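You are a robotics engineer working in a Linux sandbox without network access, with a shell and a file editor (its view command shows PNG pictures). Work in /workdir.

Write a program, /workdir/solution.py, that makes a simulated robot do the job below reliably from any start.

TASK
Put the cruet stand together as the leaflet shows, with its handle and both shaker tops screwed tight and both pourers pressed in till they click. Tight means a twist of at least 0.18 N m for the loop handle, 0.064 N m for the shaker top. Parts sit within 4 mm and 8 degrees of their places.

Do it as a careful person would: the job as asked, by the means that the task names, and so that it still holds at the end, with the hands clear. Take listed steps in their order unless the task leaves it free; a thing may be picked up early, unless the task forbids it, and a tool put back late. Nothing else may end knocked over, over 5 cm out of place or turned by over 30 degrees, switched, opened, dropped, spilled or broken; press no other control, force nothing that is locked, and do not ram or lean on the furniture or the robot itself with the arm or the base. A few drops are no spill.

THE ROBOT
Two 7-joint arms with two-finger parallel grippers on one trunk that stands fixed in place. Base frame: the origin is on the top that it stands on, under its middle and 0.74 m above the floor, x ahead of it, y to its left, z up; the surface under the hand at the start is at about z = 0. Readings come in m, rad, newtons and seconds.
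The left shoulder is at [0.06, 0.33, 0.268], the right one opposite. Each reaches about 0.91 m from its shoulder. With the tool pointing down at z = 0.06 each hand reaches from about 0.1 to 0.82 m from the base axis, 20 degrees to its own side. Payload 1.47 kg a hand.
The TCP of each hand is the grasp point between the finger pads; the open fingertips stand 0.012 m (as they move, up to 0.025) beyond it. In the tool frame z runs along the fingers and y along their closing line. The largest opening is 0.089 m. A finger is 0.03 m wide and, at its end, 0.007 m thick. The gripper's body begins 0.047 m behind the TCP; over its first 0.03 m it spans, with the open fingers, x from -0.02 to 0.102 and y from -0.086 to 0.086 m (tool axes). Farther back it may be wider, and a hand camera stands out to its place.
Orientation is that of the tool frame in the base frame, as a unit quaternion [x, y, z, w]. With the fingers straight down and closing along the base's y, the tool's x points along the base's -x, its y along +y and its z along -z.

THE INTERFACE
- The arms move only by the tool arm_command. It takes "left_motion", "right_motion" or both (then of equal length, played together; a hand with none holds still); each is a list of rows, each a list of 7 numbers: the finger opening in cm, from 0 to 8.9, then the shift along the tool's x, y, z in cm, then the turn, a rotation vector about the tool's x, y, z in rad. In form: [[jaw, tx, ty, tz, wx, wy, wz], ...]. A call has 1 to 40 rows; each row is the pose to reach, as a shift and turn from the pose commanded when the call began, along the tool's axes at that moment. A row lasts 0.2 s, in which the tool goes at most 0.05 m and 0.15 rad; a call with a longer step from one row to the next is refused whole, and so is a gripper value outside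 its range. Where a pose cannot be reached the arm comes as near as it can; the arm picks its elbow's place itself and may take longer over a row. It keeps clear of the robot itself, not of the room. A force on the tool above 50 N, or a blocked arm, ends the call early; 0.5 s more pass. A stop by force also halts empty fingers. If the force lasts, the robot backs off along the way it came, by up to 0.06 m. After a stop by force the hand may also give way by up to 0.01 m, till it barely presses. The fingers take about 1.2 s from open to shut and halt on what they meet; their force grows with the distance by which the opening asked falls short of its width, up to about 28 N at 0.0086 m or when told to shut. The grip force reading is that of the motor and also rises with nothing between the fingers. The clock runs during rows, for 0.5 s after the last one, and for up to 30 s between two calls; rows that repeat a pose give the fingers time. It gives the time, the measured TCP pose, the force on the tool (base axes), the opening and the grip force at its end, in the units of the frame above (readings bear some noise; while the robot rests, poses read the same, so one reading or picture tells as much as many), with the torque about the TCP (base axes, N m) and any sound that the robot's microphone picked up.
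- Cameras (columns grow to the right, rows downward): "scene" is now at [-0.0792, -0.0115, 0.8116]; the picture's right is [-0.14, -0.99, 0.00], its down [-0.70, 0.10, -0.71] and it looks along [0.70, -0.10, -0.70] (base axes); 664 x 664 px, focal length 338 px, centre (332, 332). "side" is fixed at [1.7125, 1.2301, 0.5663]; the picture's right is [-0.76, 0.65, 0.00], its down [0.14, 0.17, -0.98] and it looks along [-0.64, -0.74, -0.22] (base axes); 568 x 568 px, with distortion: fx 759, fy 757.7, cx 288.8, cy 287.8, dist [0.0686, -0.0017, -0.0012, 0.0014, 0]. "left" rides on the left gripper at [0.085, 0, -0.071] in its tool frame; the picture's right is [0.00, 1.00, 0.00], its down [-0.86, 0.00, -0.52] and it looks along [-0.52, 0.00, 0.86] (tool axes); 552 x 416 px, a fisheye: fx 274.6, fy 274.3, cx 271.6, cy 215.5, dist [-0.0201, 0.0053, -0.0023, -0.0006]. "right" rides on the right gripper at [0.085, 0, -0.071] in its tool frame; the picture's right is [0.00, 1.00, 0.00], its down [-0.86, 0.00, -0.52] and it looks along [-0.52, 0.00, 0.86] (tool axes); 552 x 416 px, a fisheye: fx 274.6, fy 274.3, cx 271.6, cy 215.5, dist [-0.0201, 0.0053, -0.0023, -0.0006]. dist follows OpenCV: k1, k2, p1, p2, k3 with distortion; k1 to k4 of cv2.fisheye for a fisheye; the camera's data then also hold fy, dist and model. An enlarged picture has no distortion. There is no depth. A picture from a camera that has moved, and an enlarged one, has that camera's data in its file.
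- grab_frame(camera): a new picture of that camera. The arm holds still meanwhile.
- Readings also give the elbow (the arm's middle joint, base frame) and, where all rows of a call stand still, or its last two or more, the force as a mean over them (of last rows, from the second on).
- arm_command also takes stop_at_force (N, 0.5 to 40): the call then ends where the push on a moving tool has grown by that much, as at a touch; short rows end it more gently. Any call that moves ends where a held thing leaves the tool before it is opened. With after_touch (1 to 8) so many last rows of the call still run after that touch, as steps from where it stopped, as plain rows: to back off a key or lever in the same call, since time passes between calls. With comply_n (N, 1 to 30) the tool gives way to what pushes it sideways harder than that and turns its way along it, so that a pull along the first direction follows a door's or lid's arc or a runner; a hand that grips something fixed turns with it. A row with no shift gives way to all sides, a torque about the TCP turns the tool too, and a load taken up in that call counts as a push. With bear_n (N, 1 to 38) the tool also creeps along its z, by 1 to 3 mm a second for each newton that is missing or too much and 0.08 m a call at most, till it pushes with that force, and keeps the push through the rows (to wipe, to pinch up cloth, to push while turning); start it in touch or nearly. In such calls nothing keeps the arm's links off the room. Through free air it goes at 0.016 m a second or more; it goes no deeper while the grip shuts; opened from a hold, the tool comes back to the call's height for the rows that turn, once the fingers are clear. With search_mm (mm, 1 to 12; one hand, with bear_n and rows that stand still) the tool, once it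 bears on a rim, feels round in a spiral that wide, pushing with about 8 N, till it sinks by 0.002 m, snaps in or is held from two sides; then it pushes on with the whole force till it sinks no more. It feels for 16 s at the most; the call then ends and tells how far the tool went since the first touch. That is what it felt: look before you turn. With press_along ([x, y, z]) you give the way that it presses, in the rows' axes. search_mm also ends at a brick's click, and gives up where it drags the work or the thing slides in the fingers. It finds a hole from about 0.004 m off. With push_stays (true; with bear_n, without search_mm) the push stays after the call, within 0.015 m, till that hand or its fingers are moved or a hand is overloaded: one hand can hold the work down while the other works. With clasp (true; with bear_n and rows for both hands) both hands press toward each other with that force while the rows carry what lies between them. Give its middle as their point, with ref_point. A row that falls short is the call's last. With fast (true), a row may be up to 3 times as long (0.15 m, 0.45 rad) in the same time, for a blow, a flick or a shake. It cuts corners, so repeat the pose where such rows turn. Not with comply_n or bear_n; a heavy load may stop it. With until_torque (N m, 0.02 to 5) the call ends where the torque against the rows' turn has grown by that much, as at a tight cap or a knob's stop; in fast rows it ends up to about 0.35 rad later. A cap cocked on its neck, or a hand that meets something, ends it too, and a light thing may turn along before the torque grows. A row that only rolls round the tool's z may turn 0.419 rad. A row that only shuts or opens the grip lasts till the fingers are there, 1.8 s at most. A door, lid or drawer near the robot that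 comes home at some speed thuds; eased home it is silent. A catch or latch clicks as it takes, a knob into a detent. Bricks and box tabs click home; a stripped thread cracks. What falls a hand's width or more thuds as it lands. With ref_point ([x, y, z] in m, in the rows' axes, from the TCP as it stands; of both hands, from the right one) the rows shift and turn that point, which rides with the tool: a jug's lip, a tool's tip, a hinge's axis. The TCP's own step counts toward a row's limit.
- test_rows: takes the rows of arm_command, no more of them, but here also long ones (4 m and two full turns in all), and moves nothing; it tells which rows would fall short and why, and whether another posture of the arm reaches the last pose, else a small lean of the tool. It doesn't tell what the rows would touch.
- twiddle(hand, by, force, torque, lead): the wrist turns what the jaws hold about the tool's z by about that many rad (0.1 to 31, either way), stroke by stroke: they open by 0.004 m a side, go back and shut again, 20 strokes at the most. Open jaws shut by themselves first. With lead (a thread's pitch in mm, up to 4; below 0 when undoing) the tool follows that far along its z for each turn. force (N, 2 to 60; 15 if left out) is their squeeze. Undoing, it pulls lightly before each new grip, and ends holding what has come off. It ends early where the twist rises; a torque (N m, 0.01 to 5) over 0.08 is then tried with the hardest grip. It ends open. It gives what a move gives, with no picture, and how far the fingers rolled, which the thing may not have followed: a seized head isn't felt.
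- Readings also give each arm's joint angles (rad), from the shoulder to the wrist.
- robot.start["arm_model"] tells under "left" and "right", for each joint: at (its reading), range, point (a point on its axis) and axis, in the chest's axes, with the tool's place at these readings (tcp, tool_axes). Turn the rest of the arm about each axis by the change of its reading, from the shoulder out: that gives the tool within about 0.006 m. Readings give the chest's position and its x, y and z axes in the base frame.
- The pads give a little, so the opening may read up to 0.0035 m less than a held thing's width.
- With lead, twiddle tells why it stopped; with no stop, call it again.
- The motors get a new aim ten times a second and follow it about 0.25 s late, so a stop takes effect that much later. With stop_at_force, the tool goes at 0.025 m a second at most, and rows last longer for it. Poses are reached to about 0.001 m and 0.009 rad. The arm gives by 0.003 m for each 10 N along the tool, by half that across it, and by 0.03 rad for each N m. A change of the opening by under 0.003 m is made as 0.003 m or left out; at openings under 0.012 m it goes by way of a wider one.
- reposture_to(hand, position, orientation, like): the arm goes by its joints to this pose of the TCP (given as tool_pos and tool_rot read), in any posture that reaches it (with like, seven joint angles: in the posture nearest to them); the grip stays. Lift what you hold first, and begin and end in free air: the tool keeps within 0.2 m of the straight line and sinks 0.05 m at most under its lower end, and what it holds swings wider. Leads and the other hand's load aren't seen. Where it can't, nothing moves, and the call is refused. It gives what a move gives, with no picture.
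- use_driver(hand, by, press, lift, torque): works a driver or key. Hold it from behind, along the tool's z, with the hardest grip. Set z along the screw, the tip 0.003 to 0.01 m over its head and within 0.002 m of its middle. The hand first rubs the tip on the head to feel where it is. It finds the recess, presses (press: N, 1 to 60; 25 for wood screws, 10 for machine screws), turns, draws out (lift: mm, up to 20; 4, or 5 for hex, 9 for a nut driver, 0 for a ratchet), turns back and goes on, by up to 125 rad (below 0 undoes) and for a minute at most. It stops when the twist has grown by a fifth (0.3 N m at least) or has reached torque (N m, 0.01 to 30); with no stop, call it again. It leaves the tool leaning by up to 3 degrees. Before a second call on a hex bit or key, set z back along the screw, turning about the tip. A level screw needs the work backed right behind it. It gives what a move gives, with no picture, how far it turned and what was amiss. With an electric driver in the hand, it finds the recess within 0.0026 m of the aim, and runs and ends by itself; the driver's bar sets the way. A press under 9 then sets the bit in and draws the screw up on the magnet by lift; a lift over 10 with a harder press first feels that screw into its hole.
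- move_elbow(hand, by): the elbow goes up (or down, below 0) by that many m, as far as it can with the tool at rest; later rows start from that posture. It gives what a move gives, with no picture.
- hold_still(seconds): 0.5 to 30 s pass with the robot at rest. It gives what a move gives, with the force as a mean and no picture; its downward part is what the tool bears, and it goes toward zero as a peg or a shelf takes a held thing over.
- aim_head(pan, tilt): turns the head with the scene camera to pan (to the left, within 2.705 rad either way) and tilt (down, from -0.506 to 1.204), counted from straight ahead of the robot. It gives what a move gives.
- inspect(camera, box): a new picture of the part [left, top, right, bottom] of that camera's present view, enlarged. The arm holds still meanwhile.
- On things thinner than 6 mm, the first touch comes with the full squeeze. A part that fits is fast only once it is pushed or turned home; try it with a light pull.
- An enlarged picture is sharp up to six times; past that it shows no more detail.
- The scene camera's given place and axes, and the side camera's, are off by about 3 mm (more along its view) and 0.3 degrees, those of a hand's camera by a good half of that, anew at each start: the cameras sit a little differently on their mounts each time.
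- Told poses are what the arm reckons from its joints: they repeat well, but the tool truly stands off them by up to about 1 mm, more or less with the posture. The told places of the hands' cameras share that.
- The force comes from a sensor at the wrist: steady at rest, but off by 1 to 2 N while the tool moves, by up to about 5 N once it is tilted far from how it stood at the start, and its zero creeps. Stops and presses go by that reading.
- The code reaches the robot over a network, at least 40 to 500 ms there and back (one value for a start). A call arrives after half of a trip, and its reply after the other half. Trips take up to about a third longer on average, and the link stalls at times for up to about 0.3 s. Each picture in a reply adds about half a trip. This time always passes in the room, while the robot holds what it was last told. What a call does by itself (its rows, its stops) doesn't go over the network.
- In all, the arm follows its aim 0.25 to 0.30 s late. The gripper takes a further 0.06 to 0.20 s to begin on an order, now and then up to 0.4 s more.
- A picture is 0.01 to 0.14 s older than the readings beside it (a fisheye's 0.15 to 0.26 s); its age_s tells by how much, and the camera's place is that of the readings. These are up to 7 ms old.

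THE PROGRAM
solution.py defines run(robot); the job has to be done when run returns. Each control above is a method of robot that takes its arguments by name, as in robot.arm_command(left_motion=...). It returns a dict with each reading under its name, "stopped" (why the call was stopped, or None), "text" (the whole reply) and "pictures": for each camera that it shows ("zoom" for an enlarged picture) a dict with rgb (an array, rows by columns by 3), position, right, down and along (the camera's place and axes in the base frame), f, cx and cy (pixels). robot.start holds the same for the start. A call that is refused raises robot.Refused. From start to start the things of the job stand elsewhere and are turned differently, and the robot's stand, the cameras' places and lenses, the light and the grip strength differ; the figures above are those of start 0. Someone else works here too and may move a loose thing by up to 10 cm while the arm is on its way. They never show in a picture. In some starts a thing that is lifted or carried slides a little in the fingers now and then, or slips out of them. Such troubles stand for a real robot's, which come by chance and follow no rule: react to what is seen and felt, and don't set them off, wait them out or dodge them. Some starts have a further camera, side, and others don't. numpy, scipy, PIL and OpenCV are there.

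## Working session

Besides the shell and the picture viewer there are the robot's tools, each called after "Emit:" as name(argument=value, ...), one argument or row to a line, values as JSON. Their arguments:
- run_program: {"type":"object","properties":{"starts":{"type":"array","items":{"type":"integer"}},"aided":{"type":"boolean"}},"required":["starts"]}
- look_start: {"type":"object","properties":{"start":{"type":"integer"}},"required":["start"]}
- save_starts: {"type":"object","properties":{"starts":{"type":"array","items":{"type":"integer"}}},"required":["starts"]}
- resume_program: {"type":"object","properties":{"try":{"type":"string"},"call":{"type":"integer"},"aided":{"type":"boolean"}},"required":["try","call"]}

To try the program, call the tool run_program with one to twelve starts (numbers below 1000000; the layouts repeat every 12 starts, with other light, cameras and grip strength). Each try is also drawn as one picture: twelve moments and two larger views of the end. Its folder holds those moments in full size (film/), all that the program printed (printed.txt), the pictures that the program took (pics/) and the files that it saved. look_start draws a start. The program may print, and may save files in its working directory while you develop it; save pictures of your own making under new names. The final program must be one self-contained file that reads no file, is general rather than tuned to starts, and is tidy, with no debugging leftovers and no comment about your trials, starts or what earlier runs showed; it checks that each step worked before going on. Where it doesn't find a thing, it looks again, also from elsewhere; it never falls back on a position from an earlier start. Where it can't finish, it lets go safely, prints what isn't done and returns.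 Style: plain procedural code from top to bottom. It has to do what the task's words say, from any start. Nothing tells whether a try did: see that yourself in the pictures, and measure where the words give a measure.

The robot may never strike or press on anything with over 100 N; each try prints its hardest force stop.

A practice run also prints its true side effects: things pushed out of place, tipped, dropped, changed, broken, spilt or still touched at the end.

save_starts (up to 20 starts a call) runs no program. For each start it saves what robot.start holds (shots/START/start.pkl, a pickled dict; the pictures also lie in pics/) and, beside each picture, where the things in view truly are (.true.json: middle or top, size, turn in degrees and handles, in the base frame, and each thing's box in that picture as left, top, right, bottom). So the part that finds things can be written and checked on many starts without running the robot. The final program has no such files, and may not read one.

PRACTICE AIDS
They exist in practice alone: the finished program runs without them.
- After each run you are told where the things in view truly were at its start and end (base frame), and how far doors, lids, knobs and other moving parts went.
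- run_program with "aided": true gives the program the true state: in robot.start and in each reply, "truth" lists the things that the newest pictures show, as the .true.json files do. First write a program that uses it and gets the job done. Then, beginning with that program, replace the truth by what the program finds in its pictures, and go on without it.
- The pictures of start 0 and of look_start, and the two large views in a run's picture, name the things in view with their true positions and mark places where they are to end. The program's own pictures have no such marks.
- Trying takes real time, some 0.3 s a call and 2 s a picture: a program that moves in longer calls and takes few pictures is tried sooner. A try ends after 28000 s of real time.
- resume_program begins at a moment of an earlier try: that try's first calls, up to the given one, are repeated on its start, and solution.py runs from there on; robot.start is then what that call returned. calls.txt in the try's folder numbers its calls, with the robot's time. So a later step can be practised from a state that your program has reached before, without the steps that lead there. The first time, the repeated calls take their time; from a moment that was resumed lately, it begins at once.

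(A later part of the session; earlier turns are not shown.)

View /tmp/m.png

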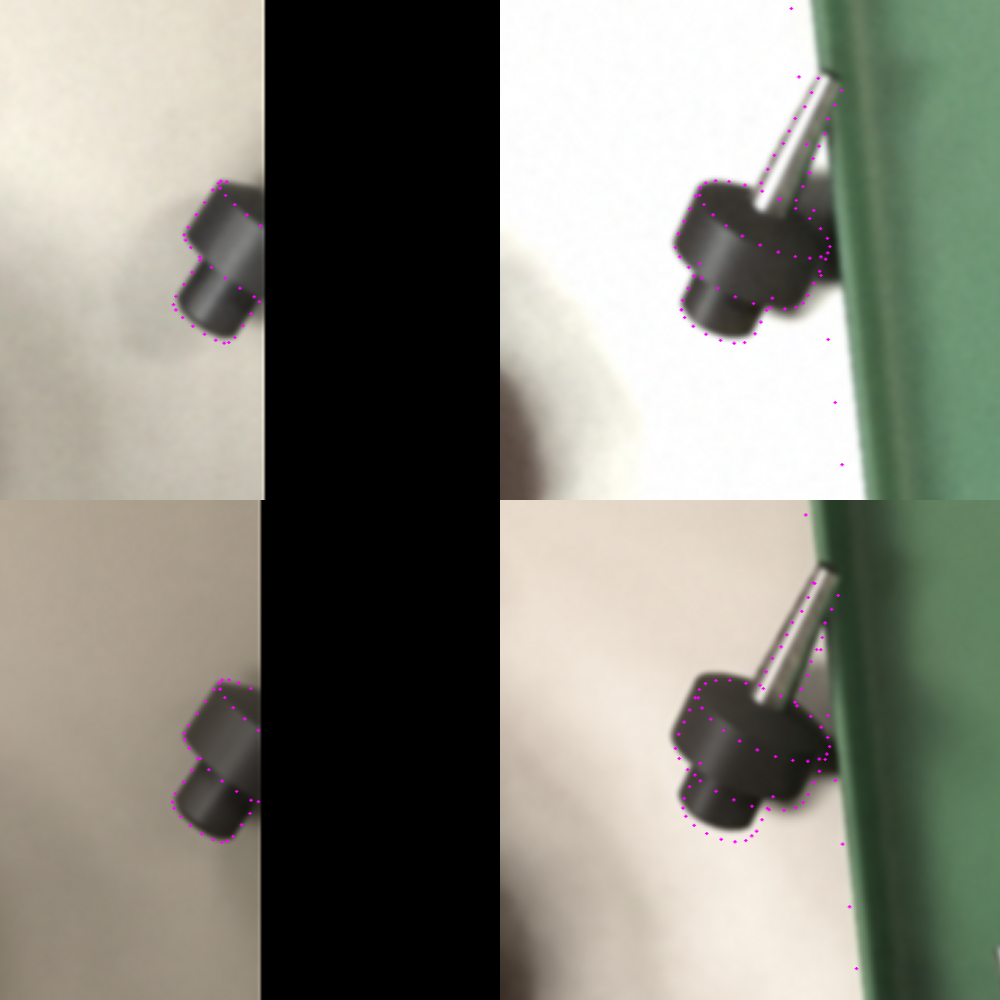

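```bash
cd /workdir; wc -l dev/p/*; cat dev/p/1_head.py dev/p/2_arm.py
```

```text
  144 dev/p/1_head.py
  200 dev/p/2_arm.py
  186 dev/p/3_move.py
  205 dev/p/4_see.py
  240 dev/p/5_find.py
  508 dev/p/6_task.py
   40 dev/p/7_run.py
   97 dev/p/8_dev.py
    9 dev/p/9_resume.py
 1629 total
"""Puts the cruet stand together in the leaflet's order.

Lengths are in mm and angles in degrees, in the robot's base frame. A hand's pose
is [x, y, z, yaw, pitch]: with pitch > 0 the wrist leans toward the azimuth yaw,
and the hand's camera is on the far side of the fingers. A thing's pose is
[x, y, z, yaw, tilt] of the middle of its foot; its axis leans by tilt toward yaw.
"""
import cv2
import numpy as np
from scipy.spatial import cKDTree
from scipy.spatial.transform import Rotation

HANDS = ('left', 'right')
PARTS = ('dish', 'carrier', 'oil', 'vinegar', 'holder', 'salt', 'pepper', 'handle',
         'top 1', 'top 2', 'pourer 1', 'pourer 2')
SHAPE = {'oil': 'cruet', 'vinegar': 'cruet', 'salt': 'shaker', 'pepper': 'shaker'}
TRAY_FLOOR, DISH_FLOOR = 4.0, 6.0
TRAY_HALF = np.array([162.5, 132.5])

# Outlines of the round things, as (radius, height) from the foot up.
PROFILE = {
    'dish': [(82, 0), (82, 12)],
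    'cruet': [(21, 0), (21, 68), (10.5, 96), (10.5, 110)],
    'shaker': [(16, 0), (16, 50), (12, 50), (12, 61)],
    'holder': [(14, 0), (14, 52), (11, 52), (11, 68)],
    'top': [(16, 0), (16, 13.5), (10, 17), (3, 18)],
    'pourer': [(6.8, 0), (7, 12), (12, 12), (12, 24), (4, 27), (2.3, 54)],
    'handle': [(8, 0), (8, 48)],
    'socket': [(11.5, 0), (11.5, 12)],
}
# The carrier's rings, as (x, y, outer radius) from its sleeve.
RINGS = {'holder': (0, -51.2, 18), 'salt': (-47.2, -26.2, 20), 'pepper': (47.2, -26.2, 20),
         'oil': (-36.3, 29.9, 25), 'vinegar': (36.3, 29.9, 25)}
# What each part sits on, how far over that thing's foot it is set, and how far it sinks past the rim to get there.
SEATS = {'carrier': ('dish', 6, 82), 'handle': ('dish', 78, 10), **dict.fromkeys(RINGS, ('dish', 6, 33)),
         'top 1': ('salt', 56, 5), 'top 2': ('pepper', 56, 5), 'pourer 1': ('vinegar', 99, 11), 'pourer 2': ('oil', 99, 11)}

state = {}  # the robot, its last reply, and what each hand holds and was last told
things = {}  # name -> pose, as last seen
fitted = []  # the parts that sit on the dish


def shape(name):
    """The kind of body that a name such as 'salt' or 'top 2' stands for."""
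    word = name.split()[0]
    return SHAPE.get(word, word)


def turn(yaw, tilt):
    """Rotation matrices: tilt about y, then yaw about z."""
    yaw, tilt = np.broadcast_arrays(np.radians(yaw), np.radians(tilt))
    c, s, up, out = np.cos(yaw), np.sin(yaw), np.cos(tilt), np.sin(tilt)
    return np.stack([c * up, -s, c * out, s * up, c, s * out, -out, 0 * c, up], -1).reshape(c.shape + (3, 3))


def tool_axes(pose):
    pose = np.asarray(pose, float)
    return turn(pose[..., 3], pose[..., 4] + 180)


def heading(yaw):
    a = np.radians(yaw)
    return np.stack([np.cos(a), np.sin(a), 0 * a], -1)


def wrap(angle, period=360):
    return (angle + period / 2) % period - period / 2


def raised(pose, by):
    return np.asarray(pose, float) + [0, 0, by, 0, 0]


def line(a, b, step):
    """Points from a to b, both included, no farther apart than step."""
    a, b = np.asarray(a, float), np.asarray(b, float)
    return np.linspace(a, b, int(np.ceil(np.linalg.norm(b - a) / step)) + 1)


def grid(*ranges):
    """Every mix of these values, as rows."""
    return np.stack(np.meshgrid(*ranges, indexing='ij'), -1).reshape(-1, len(ranges)).astype(float)


def circle(radius, z, x=0.0, y=0.0, step=4.0):
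    count = max(6, int(2 * np.pi * radius / step))
    return heading(np.arange(count) * 360 / count) * radius + [x, y, z]


def frame(half, z):
    """The corners of a rectangle, with the first one once more at the end."""
    return np.array([[x * half[0], y * half[1], z] for x, y in ((-1, -1), (1, -1), (1, 1), (-1, 1), (-1, -1))], float)


def skin(name):
    """Points on a thing's surface, in its own frame."""
    kind = shape(name)
    outline = PROFILE.get(kind, [])
    parts = [circle(r, z) for a, b in zip(outline, outline[1:]) for r, z in line(a, b, 6)]
    if kind == 'dish':
        parts += [circle(5, z) for z in range(10, 89, 6)]
    if kind == 'carrier':
        parts += [circle(12, z) for z in range(2, 69, 6)]
        parts += [circle(r, z, x, y) for x, y, r in RINGS.values() for z in (0, 33)]
    if kind == 'handle':
        parts += [circle(r, x)[:, ::-1] + [0, 0, 71.5] for r, x in ((24.5, 0), (21, -4), (21, 4))]
    if kind == 'tray':
        rims = frame(TRAY_HALF, 18), frame(TRAY_HALF - 5, 18)
        parts += [line(a, b, 4) for corners in rims for a, b in zip(corners, corners[1:])]
    if kind == 'leaflet':
        parts += [line((97, y, 0), (-53, y, 265), 12) for y in range(-210, 211, 12)]
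    return np.vstack(parts)


def placed(points, pose):
    return points @ turn(pose[3], pose[4]).T + pose[:3]


def seat_pose(name):
    base, height, _ = SEATS[name]
    x, y, _ = RINGS.get(name, (0, 0, 0))
    return np.array([*placed(np.array([x, y, height]), things[base]), things[base][3] + 110 * (name == 'handle'), 0])


def seated(name):
    return name in SEATS and things[name][4] < 5 and np.linalg.norm(things[name][:3] - seat_pose(name)[:3]) < 9


def obstacles(*but):
    clouds = [placed(skin(n), p) for n, p in things.items() if n not in but]
    return np.vstack([np.zeros((1, 3)), state['cloth'], *clouds])


def floor(places):
    """The height of what lies flat at these places: the table, a tray or the dish."""
    places = np.asarray(places, float)[..., :2]
    height = np.zeros(places.shape[:-1])
    for name, pose in things.items():
        local = (places - pose[:2]) @ turn(pose[3], 0)[:2, :2]
        if shape(name) == 'tray':
            height = np.where((np.abs(local) < TRAY_HALF).all(-1), TRAY_FLOOR, height)
        if name == 'dish':
            height = np.where(np.linalg.norm(local, axis=-1) < 80, DISH_FLOOR, height)
    return height


# ---------------------------------------------------------------- arms

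def call(control, **args):
    reply = getattr(state['robot'], control)(**args)
    if 'left_tool_pos' in reply:
        state['reply'] = reply
    state['snapped'] |= 'heard: snap' in reply['text']
    return reply


def reading(hand, what):
    return np.array(state['reply'][f'{hand}_{what}'], float)


def measured(hand):
    """The TCP's place and the tool's axes as they read now."""
    return reading(hand, 'tool_pos') * 1000, Rotation.from_quat(reading(hand, 'tool_rot')).as_matrix()


def width(hand):
    return reading(hand, 'gripper_width') * 1000


def camera_axes(picture):
    return np.array([picture[axis] for axis in ('right', 'down', 'along')]).T


def shoulder(hand):
    return state['model'][hand]['points'][0]


def middle_yaw(hand, place):
    """The yaw at which the last joint is in the middle of its range."""
    d = np.asarray(place, float)[..., :2] - shoulder(hand)[:2]
    return np.degrees(np.arctan2(d[..., 1], d[..., 0])) + (180 if hand == 'left' else -180)


def within_wrist(hand, poses):
    """The same poses, with their yaw counted as the wrist can take it."""
    poses = np.array(poses, float)
    middle = middle_yaw(hand, poses)
    poses[..., 3] = middle + wrap(poses[..., 3] - middle)
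    return poses


def actual(hand):
    """The hand's pose as it reads now."""
    place, axes = measured(hand)
    yaw = np.degrees(np.arctan2(-axes[0, 1], axes[1, 1]))
    near = state['pose'][hand][3]
    pitch = np.degrees(np.arctan2(axes[2, 0], -axes[2, 2]))
    return np.array([*place, near + wrap(yaw - near), pitch])


def begin(robot):
    things.clear()
    fitted.clear()
    state.update(robot=robot, reply=robot.start, model={}, lens={}, pose={}, aim={}, jaw={}, held={},
                 failed=[], doubts=[], loose=None, turned=0.0, sunk=0.0,
                 cloth=np.zeros((0, 3)), snapped=False)
    chest = np.array(robot.start['chest position']) * 1000
    chest_axes = np.array(robot.start['chest axes']).T
    for hand in HANDS:
        arm = robot.start['arm_model'][hand]
        axes = np.array(arm['axis']) @ chest_axes.T
        state['model'][hand] = dict(
            at=np.array(arm['at']), limits=np.array(arm['range']).T,
            points=np.array(arm['point']) * 1000 @ chest_axes.T + chest,
            axes=axes / np.linalg.norm(axes, axis=1, keepdims=True),
            tcp=chest_axes @ arm['tcp'] * 1000 + chest,
            tool=Rotation.from_matrix(chest_axes @ np.array(arm['tool_axes']).T).as_matrix())
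        roll = np.degrees(reading(hand, 'joint angles')[6]) * (1 if hand == 'left' else -1)
        state['pose'][hand] = np.array([0, 0, 0, middle_yaw(hand, measured(hand)[0]) + roll, 0])
        state['pose'][hand] = actual(hand)
        state['aim'][hand] = tcp, tool = measured(hand)
        state['jaw'][hand] = min(89.0, width(hand))
        state['held'][hand] = None
        picture = robot.start['pictures'][hand]
        state['lens'][hand] = dict(
            eye=(1000 * np.array(picture['position']) - tcp) @ tool, axes=tool.T @ camera_axes(picture), f=picture['f'],
            centre=np.array([picture['cx'], picture['cy']]), size=np.array(picture['rgb'].shape[1::-1]))


def forward(hand, joints):
    """For rows of joint angles: the TCP, the tool's axes, and each joint's point and axis."""
    arm = state['model'][hand]
    spin, shift = np.tile(np.eye(3), (len(joints), 1, 1)), np.zeros((len(joints), 3))
    points, axes = [], []
    for j, angle in enumerate((joints - arm['at']).T[..., None, None]):
        points.append(spin @ arm['points'][j] + shift)
        axes.append(spin @ arm['axes'][j])
        skew = np.cross(np.eye(3), arm['axes'][j])
        spin = spin @ (np.eye(3) + np.sin(angle) * skew + (1 - np.cos(angle)) * skew @ skew)
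        shift = points[j] - spin @ arm['points'][j]
    return spin @ arm['tcp'] + shift, spin @ arm['tool'], np.stack(points, 1), np.stack(axes, 1)


def follow(hand, joints, poses, rounds):
    """The joint angles that take the arm on to these poses by the least motion, and how far it falls short."""
    low, high = state['model'][hand]['limits']
    wanted = tool_axes(poses)
    for left in range(rounds, -1, -1):
        tcp, tool, points, axes = forward(hand, joints)
        miss = np.hstack([poses[:, :3] - tcp, 300 * Rotation.from_matrix(wanted @ tool.transpose(0, 2, 1)).as_rotvec()])
        if left:
            gain = np.concatenate([np.cross(axes, tcp[:, None] - points), 300 * axes], 2)
            step = (gain @ np.linalg.solve(gain.transpose(0, 2, 1) @ gain + 100 * np.eye(6), miss[..., None]))[..., 0]
            step /= np.maximum(1, np.abs(step).max(1, keepdims=True) / 0.4)
            joints = np.clip(joints + step, low + 0.1, high - 0.1)
    return joints, np.linalg.norm(miss, axis=1)


def postures(hand, poses, swivel=0):
    """Elbow-up joint angles for these poses, and whether each pose is reached with room to spare.

    With a swivel, in rad, the shoulder faces farther inward and the upper arm rolls outward.
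    """
    poses = np.atleast_2d(poses)
    side = 1 if hand == 'left' else -1
    middle = middle_yaw(hand, poses)
    joints = np.tile([0, 0.1, 0, 1.8, 0, 1.2, 0], (len(poses), 1))
    joints[:, 0] = swivel - side * np.radians(wrap(middle - 180))
    joints[:, 2] = -swivel
    joints[:, 6] = side * np.radians(np.clip(poses[:, 3] - middle, -150, 150))
    for share in (0, 0.35, 0.7):
        joints, _ = follow(hand, joints, poses * [1, 1, 1, 1, share], 3)
    joints, short = follow(hand, joints, poses, 6)
    return joints, (short < 0.5) & (joints[:, 3] > 0.85) & (np.abs(joints[:, 6]) < 2.7) & (joints[:, 5] > 0.2)


def arm_room(hand, joints):
    """The gap between the arm and the leaflet. The upper arm bulges to the inner side, next to the shoulder."""
    if 'leaflet' not in things:
        return np.full(len(joints), 100.0)
    _, _, points, axes = forward(hand, joints)
    upper = axes[:, 2] * np.sign(((points[:, 3] - points[:, 1]) * axes[:, 2]).sum(1, keepdims=True))
    facing = heading(np.degrees(joints[:, 0]) * (-1 if hand == 'left' else 1))
    inward = np.cross(facing, [0, 0, 1 if hand == 'left' else -1])
    balls = [points[:, 1] + a * upper + b * inward for a, b in
             ((0, 78), (35, 78), (70, 78), (105, 78), (125, 40), (125, 0), (170, 0), (220, 0))]
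    balls += list(np.linspace(points[:, 3], points[:, 5], 8))
    return cKDTree(placed(skin('leaflet'), things['leaflet'])).query(np.array(balls))[0].min(0) - 58


def hand_boxes(opening):
    """Boxes round the gripper, as rows of x, |y| and height over the TCP, each from and to."""
    o = opening / 2
    t = 55 - np.sqrt(55 ** 2 - (o - 8.5) ** 2)
    return np.array([
        (-15, 15, o, o + 8, t - 24.5, t - 16), (-16, 16, o, o + 15, t - 16, t + 14),
        (-13, 13, 0, o + 27, t + 14, t + 25), (-13, 13, 0, 0.8 * o + 43, t + 25, 40),
        (-13, 13, 0, 0.67 * o + 57, 40, 78), (-28, 30, 0, 52, 47, 80), (-38, 38, 0, 52, 80, 150),
        (-56, -33, 0, 17, 81, 118), (72, 107, 0, 25, 64, 100), (37, 92, 0, 20, 88, 130),
        (-45, 45, 0, 45, 150, 290)])


def hand_skin(boxes, step):
    """Points in and on these boxes of the gripper, in the tool's frame."""
    half = np.vstack([grid(*[line([a], [b], step)[:, 0] for a, b in box.reshape(3, 2)]) for box in boxes])
    return np.vstack([half * [1, 1, -1], half * [1, -1, -1]])


def load(hand):
    """Points on what the hand holds, in the tool's frame."""
    held = state['held'][hand]
    return skin(held['name']) @ held['axes'].T + held['foot'] if held else np.zeros((0, 3))


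def room(poses, opening, points):
    """The gap between the gripper at each pose and the nearest of the points, or the floor under its body."""
    poses = np.atleast_2d(poses)
    boxes = hand_boxes(opening)
    gaps = []
    for pose in poses:
        axes = tool_axes(pose)
        local = (points - pose[:3]) @ axes * [1, 1, -1]
        local[:, 1] = np.abs(local[:, 1])
        local = local[(np.abs(local - [25, 0, 130]) < [125, 130, 200]).all(1)][:, None]
        outside = np.maximum(np.maximum(boxes[:, 0::2] - local, local - boxes[:, 1::2]), 0)
        low = pose[2] + np.minimum(boxes[5:, 0] * axes[2, 0], boxes[5:, 1] * axes[2, 0]) - boxes[5:, 4] * axes[2, 2]
        gaps.append(min(np.sqrt((outside ** 2).sum(-1).min(initial=40 ** 2)), low.min() - TRAY_FLOOR))
    return np.array(gaps)


def merit(hand, poses, opening, points, lift=112):
    """The least gap on the way straight down to each pose; -100 where the arm does not reach or has failed before."""
    poses = np.atleast_2d(poses)
    gaps = np.full(len(poses), 40.0)
    swivels = np.clip(np.abs(poses[:, 1]) / 400 - 0.2, 0, 0.9)  # out at its side, the arm can turn away from the leaflet
    for height in (0, max(lift - 14, 30)):
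        good = postures(hand, raised(poses, height))[1]
        gaps = np.minimum(gaps, np.where(good, arm_room(hand, postures(hand, raised(poses, height), swivels)[0]), -100))
    for failed in state['failed']:
        gaps[np.abs(poses - failed)[:, [0, 1, 3, 4]].max(1) < 25] = -100
    for height in np.arange(0, lift + 1, 14):
        good = gaps > 0
        gaps[good] = np.minimum(gaps[good], room(raised(poses[good], height), opening, points))
    return gaps
```

```bash
cd /workdir; cat dev/p/3_move.py
```

```text
# ---------------------------------------------------------------- moves

def send(hand, poses, **options):
    """Plays the poses as one call, and keeps track of the pose that the arm has been told."""
    poses = np.atleast_2d(poses)
    place, axes = state['aim'][hand]
    turns = Rotation.from_matrix(axes.T @ tool_axes(poses)).as_rotvec()
    rows = np.hstack([np.full((len(poses), 1), state['jaw'][hand] / 10), (poses[:, :3] - place) @ axes / 10, turns])
    stopped = call('arm_command', **{f'{hand}_motion': rows.tolist()}, **options)['stopped']
    state['pose'][hand] = poses[-1]
    state['aim'][hand] = poses[-1, :3], tool_axes(poses[-1])
    if stopped:
        state['pose'][hand] = poses[len(poses) // 2]
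        state['pose'][hand] = actual(hand)
        state['aim'][hand] = measured(hand)
    if state['held'][hand] and state['jaw'][hand] == 0 and width(hand) < 1:
        raise RuntimeError(f'the {state["held"][hand]["name"]} has slipped out of the fingers')
    return stopped


def move(hand, goal, step=35, swing=8, **options):
    """Goes to the goal, or along a list of them, by at most step mm and swing degrees a row.

    Returns why it stopped, if it did.
    """
    corners = np.vstack([state['pose'][hand], goal])
    spans = np.diff(corners, axis=0)
    rows = np.maximum(np.linalg.norm(spans[:, :3], axis=1) / step, np.linalg.norm(spans[:, 3:], axis=1) / swing)
    rows = np.cumsum(np.append(0, rows + 1e-9))
    ticks = np.linspace(0, rows[-1], int(np.ceil(rows[-1])) + 1)[1:]
    poses = np.column_stack([np.interp(ticks, rows, column) for column in corners.T])
    while len(poses):
        count = min(39, 1 + np.argmax(np.append(np.abs(poses[1:, 3] - state['pose'][hand][3]) > 185, True)))
        stopped = send(hand, np.vstack([poses[:count], poses[count - 1]]), **options)
        if stopped:
            return stopped
        poses = poses[count:]
    return None


def glide(hand, goal, step=35, swing=8):
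    """A move through free air. Where the hand ends tells how far off the told pose has crept."""
    stopped = move(hand, goal, step, swing)
    place, axes = measured(hand)
    aim_place, aim_axes = state['aim'][hand]
    off = np.linalg.norm(place - aim_place)
    share = 1 if off > 1.5 else 0.3
    twist = Rotation.from_matrix(axes @ aim_axes.T).as_rotvec()
    state['aim'][hand] = aim_place + share * (place - aim_place), Rotation.from_rotvec(share * twist).as_matrix() @ aim_axes
    if stopped or off > 25:
        state['pose'][hand] = actual(hand)
        raise RuntimeError(f'the {hand} hand did not get where it should: {stopped or "it fell short"}')
    if off > 1.5:
        move(hand, state['pose'][hand])


def set_jaws(hand, opening):
    """Opens or shuts the fingers; returns the opening that they reach."""
    state['jaw'][hand] = opening
    call('arm_command', **{f'{hand}_motion': [[opening / 10, 0, 0, 0, 0, 0, 0]] * 2})
    return width(hand)


def push(hand, force, rest):
    """Presses till the force on the tool reads about that much more than at rest."""
    for _ in range(5):
        lack = force - (reading(hand, 'ft_force') - rest)
        if abs(lack[2]) < 1.2 and np.abs(lack[:2]).max() < 2:
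            break
        move(hand, state['pose'][hand] - [*np.clip(lack * [0.25, 0.25, 0.65], -9, 9), 0, 0], step=4)


def routes(hand, start, goal):
    """Level ways from start to goal: straight or bent, with the hand turning early, late or all along."""
    t = np.linspace(0, 1, 48)[:, None]
    early, late = np.minimum(2 * t, 1), np.maximum(2 * t - 1, 0)
    across = np.cross([0, 0, 1], goal[:3] - start[:3])[:2] / max(np.linalg.norm(goal[:2] - start[:2]), 1)
    half = (start[:2] + goal[:2]) / 2
    hub = (shoulder(hand) - 480 * heading(middle_yaw(hand, half)))[:2]
    ways = []
    for bend in [half + side * across for side in (0, 50, -50, 110, -110)] + [hub]:
        for share in (t, early, late, np.clip(3 * t - 1, 0, 1)):
            way = start + share * (goal - start)
            way[:, :2] = start[:2] + early * (bend - start[:2]) + late * (goal[:2] - bend)
            ways.append(way)
            if not state['held'][hand] or start[4] * goal[4] < -100:
                ways.append(np.hstack([way[:, :4], start[4] * np.maximum(1 - 3 * t, 0) + goal[4] * np.maximum(3 * t - 2, 0)]))
    return np.array(ways)


def clear_heights(hand, ways):
    """How high the hand has to be along each way, for itself and its load to pass over everything."""
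    held = state['held'][hand]
    other = HANDS[hand == 'left']
    points = np.vstack([obstacles(held and held['name']), placed(circle(60, 500), [*state['pose'][other][:3], 0, 0])])
    corner, cell = np.array([-200, -1100]), 4
    heights = np.full((350, 550), DISH_FLOOR, np.float32)
    np.maximum.at(heights, tuple(((points[:, :2] - corner) // cell).astype(int).T), points[:, 2])
    heights = cv2.dilate(heights, cv2.getStructuringElement(cv2.MORPH_ELLIPSE, (7, 7)))
    body = np.vstack([hand_skin(hand_boxes(max(state['jaw'][hand], width(hand))), 20), load(hand)[::3]])
    needs = []
    for way in ways:
        swept = body @ tool_axes(way).transpose(0, 2, 1)
        cells = np.clip((swept[..., :2] + way[:, None, :2] - corner) // cell, 0, np.array(heights.shape) - 1).astype(int)
        needs.append((heights[cells[..., 0], cells[..., 1]] - swept[..., 2]).max(1) + 18)
    return np.array(needs)


def plan_way(hand, goal):
    """The lowest way to the goal that clears everything, and by how much the arm fails on it."""
    start = state['pose'][hand]
    ways = routes(hand, start, goal)
    needs = clear_heights(hand, ways)
    lengths = np.linalg.norm(np.diff(ways[..., :2], axis=1), axis=2).sum(1)
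    count = ways.shape[1]
    if not state['held'][hand]:
        needs[:, count // 4:-count // 4] = np.maximum(needs[:, count // 4:-count // 4], np.minimum(170, lengths[:, None]))
    needs[:, 0], needs[:, -1] = np.maximum(needs[:, 0], start[2]), np.maximum(needs[:, -1], goal[2])
    ramps = np.maximum(np.abs(np.arange(count)[:, None] - np.arange(count)) - 1, 0) * 12
    needs = (needs[:, None] - ramps).max(2)
    ways[..., 2] = np.minimum(np.maximum.accumulate(needs, 1), np.maximum.accumulate(needs[:, ::-1], 1)[:, ::-1])
    ways = np.concatenate([np.linspace(start, ways[:, 0], 4, axis=1), ways, np.linspace(ways[:, -1], goal, 4, axis=1)], 1)
    joints = [np.tile(reading(hand, 'joint angles'), (len(ways), 1))]
    faults = np.zeros(len(ways))
    for poses in ways.transpose(1, 0, 2):
        angles, short = follow(hand, joints[-1], poses, 2)
        faults = np.max([faults, short - 2, 50 * (np.abs(angles - joints[-1]).max(1) - 0.6)], 0)
        joints.append(angles)
    joints = np.array(joints)
    gaps = arm_room(hand, joints.reshape(-1, 7)).reshape(joints.shape[:2])
    faults = np.maximum(faults, np.minimum(gaps[0], 0) - gaps.min(0))
    strain = 60 * np.maximum(0.9 - joints[..., 3].min(0), 0) + 3 * np.maximum(12 - gaps.min(0), 0)
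    strain += 60 * np.maximum(np.abs(joints[-1, :, 2]) - 0.4, 0) + 100 * np.maximum(0.3 - joints[..., 5].min(0), 0)
    best = np.argmin(ways[..., 2].mean(1) + lengths / 10 + strain + 50 * faults)
    return ways[best], faults[best]


def set_elbow(hand, goal):
    """Lifts the hand and sets its elbow anew, if that has wandered or the arm would brush the leaflet on its way."""
    pose = raised(state['pose'][hand], max(0, 260 - state['pose'][hand][2]))
    swivels = np.arange(0, 1.3, 0.3)
    starts, good = postures(hand, np.tile(pose, (len(swivels), 1)), swivels)
    joints = np.vstack([reading(hand, 'joint angles'), starts])
    gaps = 12
    for passed in line(pose, goal, 15):
        joints, _ = follow(hand, joints, np.tile(passed, (len(joints), 1)), 3)
        gaps = np.minimum(gaps, arm_room(hand, joints))
    wandered = abs(starts[0, 2] - reading(hand, 'joint angles')[2]) > 0.3
    keep = 8 if state['held'][hand] else 2 - 5 * wandered
    choice = np.argmax(gaps + [keep, *np.where(good, -swivels, -100)])
    if choice:
        glide(hand, pose)
        reply = call('reposture_to', hand=hand, position=(pose[:3] / 1000).tolist(), like=starts[choice - 1].tolist(),
                     orientation=Rotation.from_matrix(tool_axes(pose)).as_quat().tolist())
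        state['aim'][hand] = measured(hand) if reply['stopped'] else (pose[:3], tool_axes(pose))


def travel(hand, goal):
    """Takes the hand over everything to the goal."""
    goal = np.asarray(goal, float)
    if np.abs(goal - state['pose'][hand]).max() < 12:
        return glide(hand, goal)
    set_elbow(hand, goal)
    way, fault = plan_way(hand, goal)
    if fault > 6:
        state['failed'].append(goal)
        raise RuntimeError(f'the {hand} hand has no way to where it should go')
    glide(hand, way, 25 if state['held'][hand] else 45)


def station(hand, y):
    """A pose high over the table, from which the hand's camera looks down on it."""
    side = 1 if hand == 'left' else -1
    return np.array([470, y * side, 340, 180 * side, 15.0])


def park(hand):
    if np.abs(state['pose'][hand] - station(hand, 480)).max() > 5:
        travel(hand, station(hand, 480))


def use(hand):
    """Gets the other hand out of the way."""
    park(HANDS[hand == 'left'])
```

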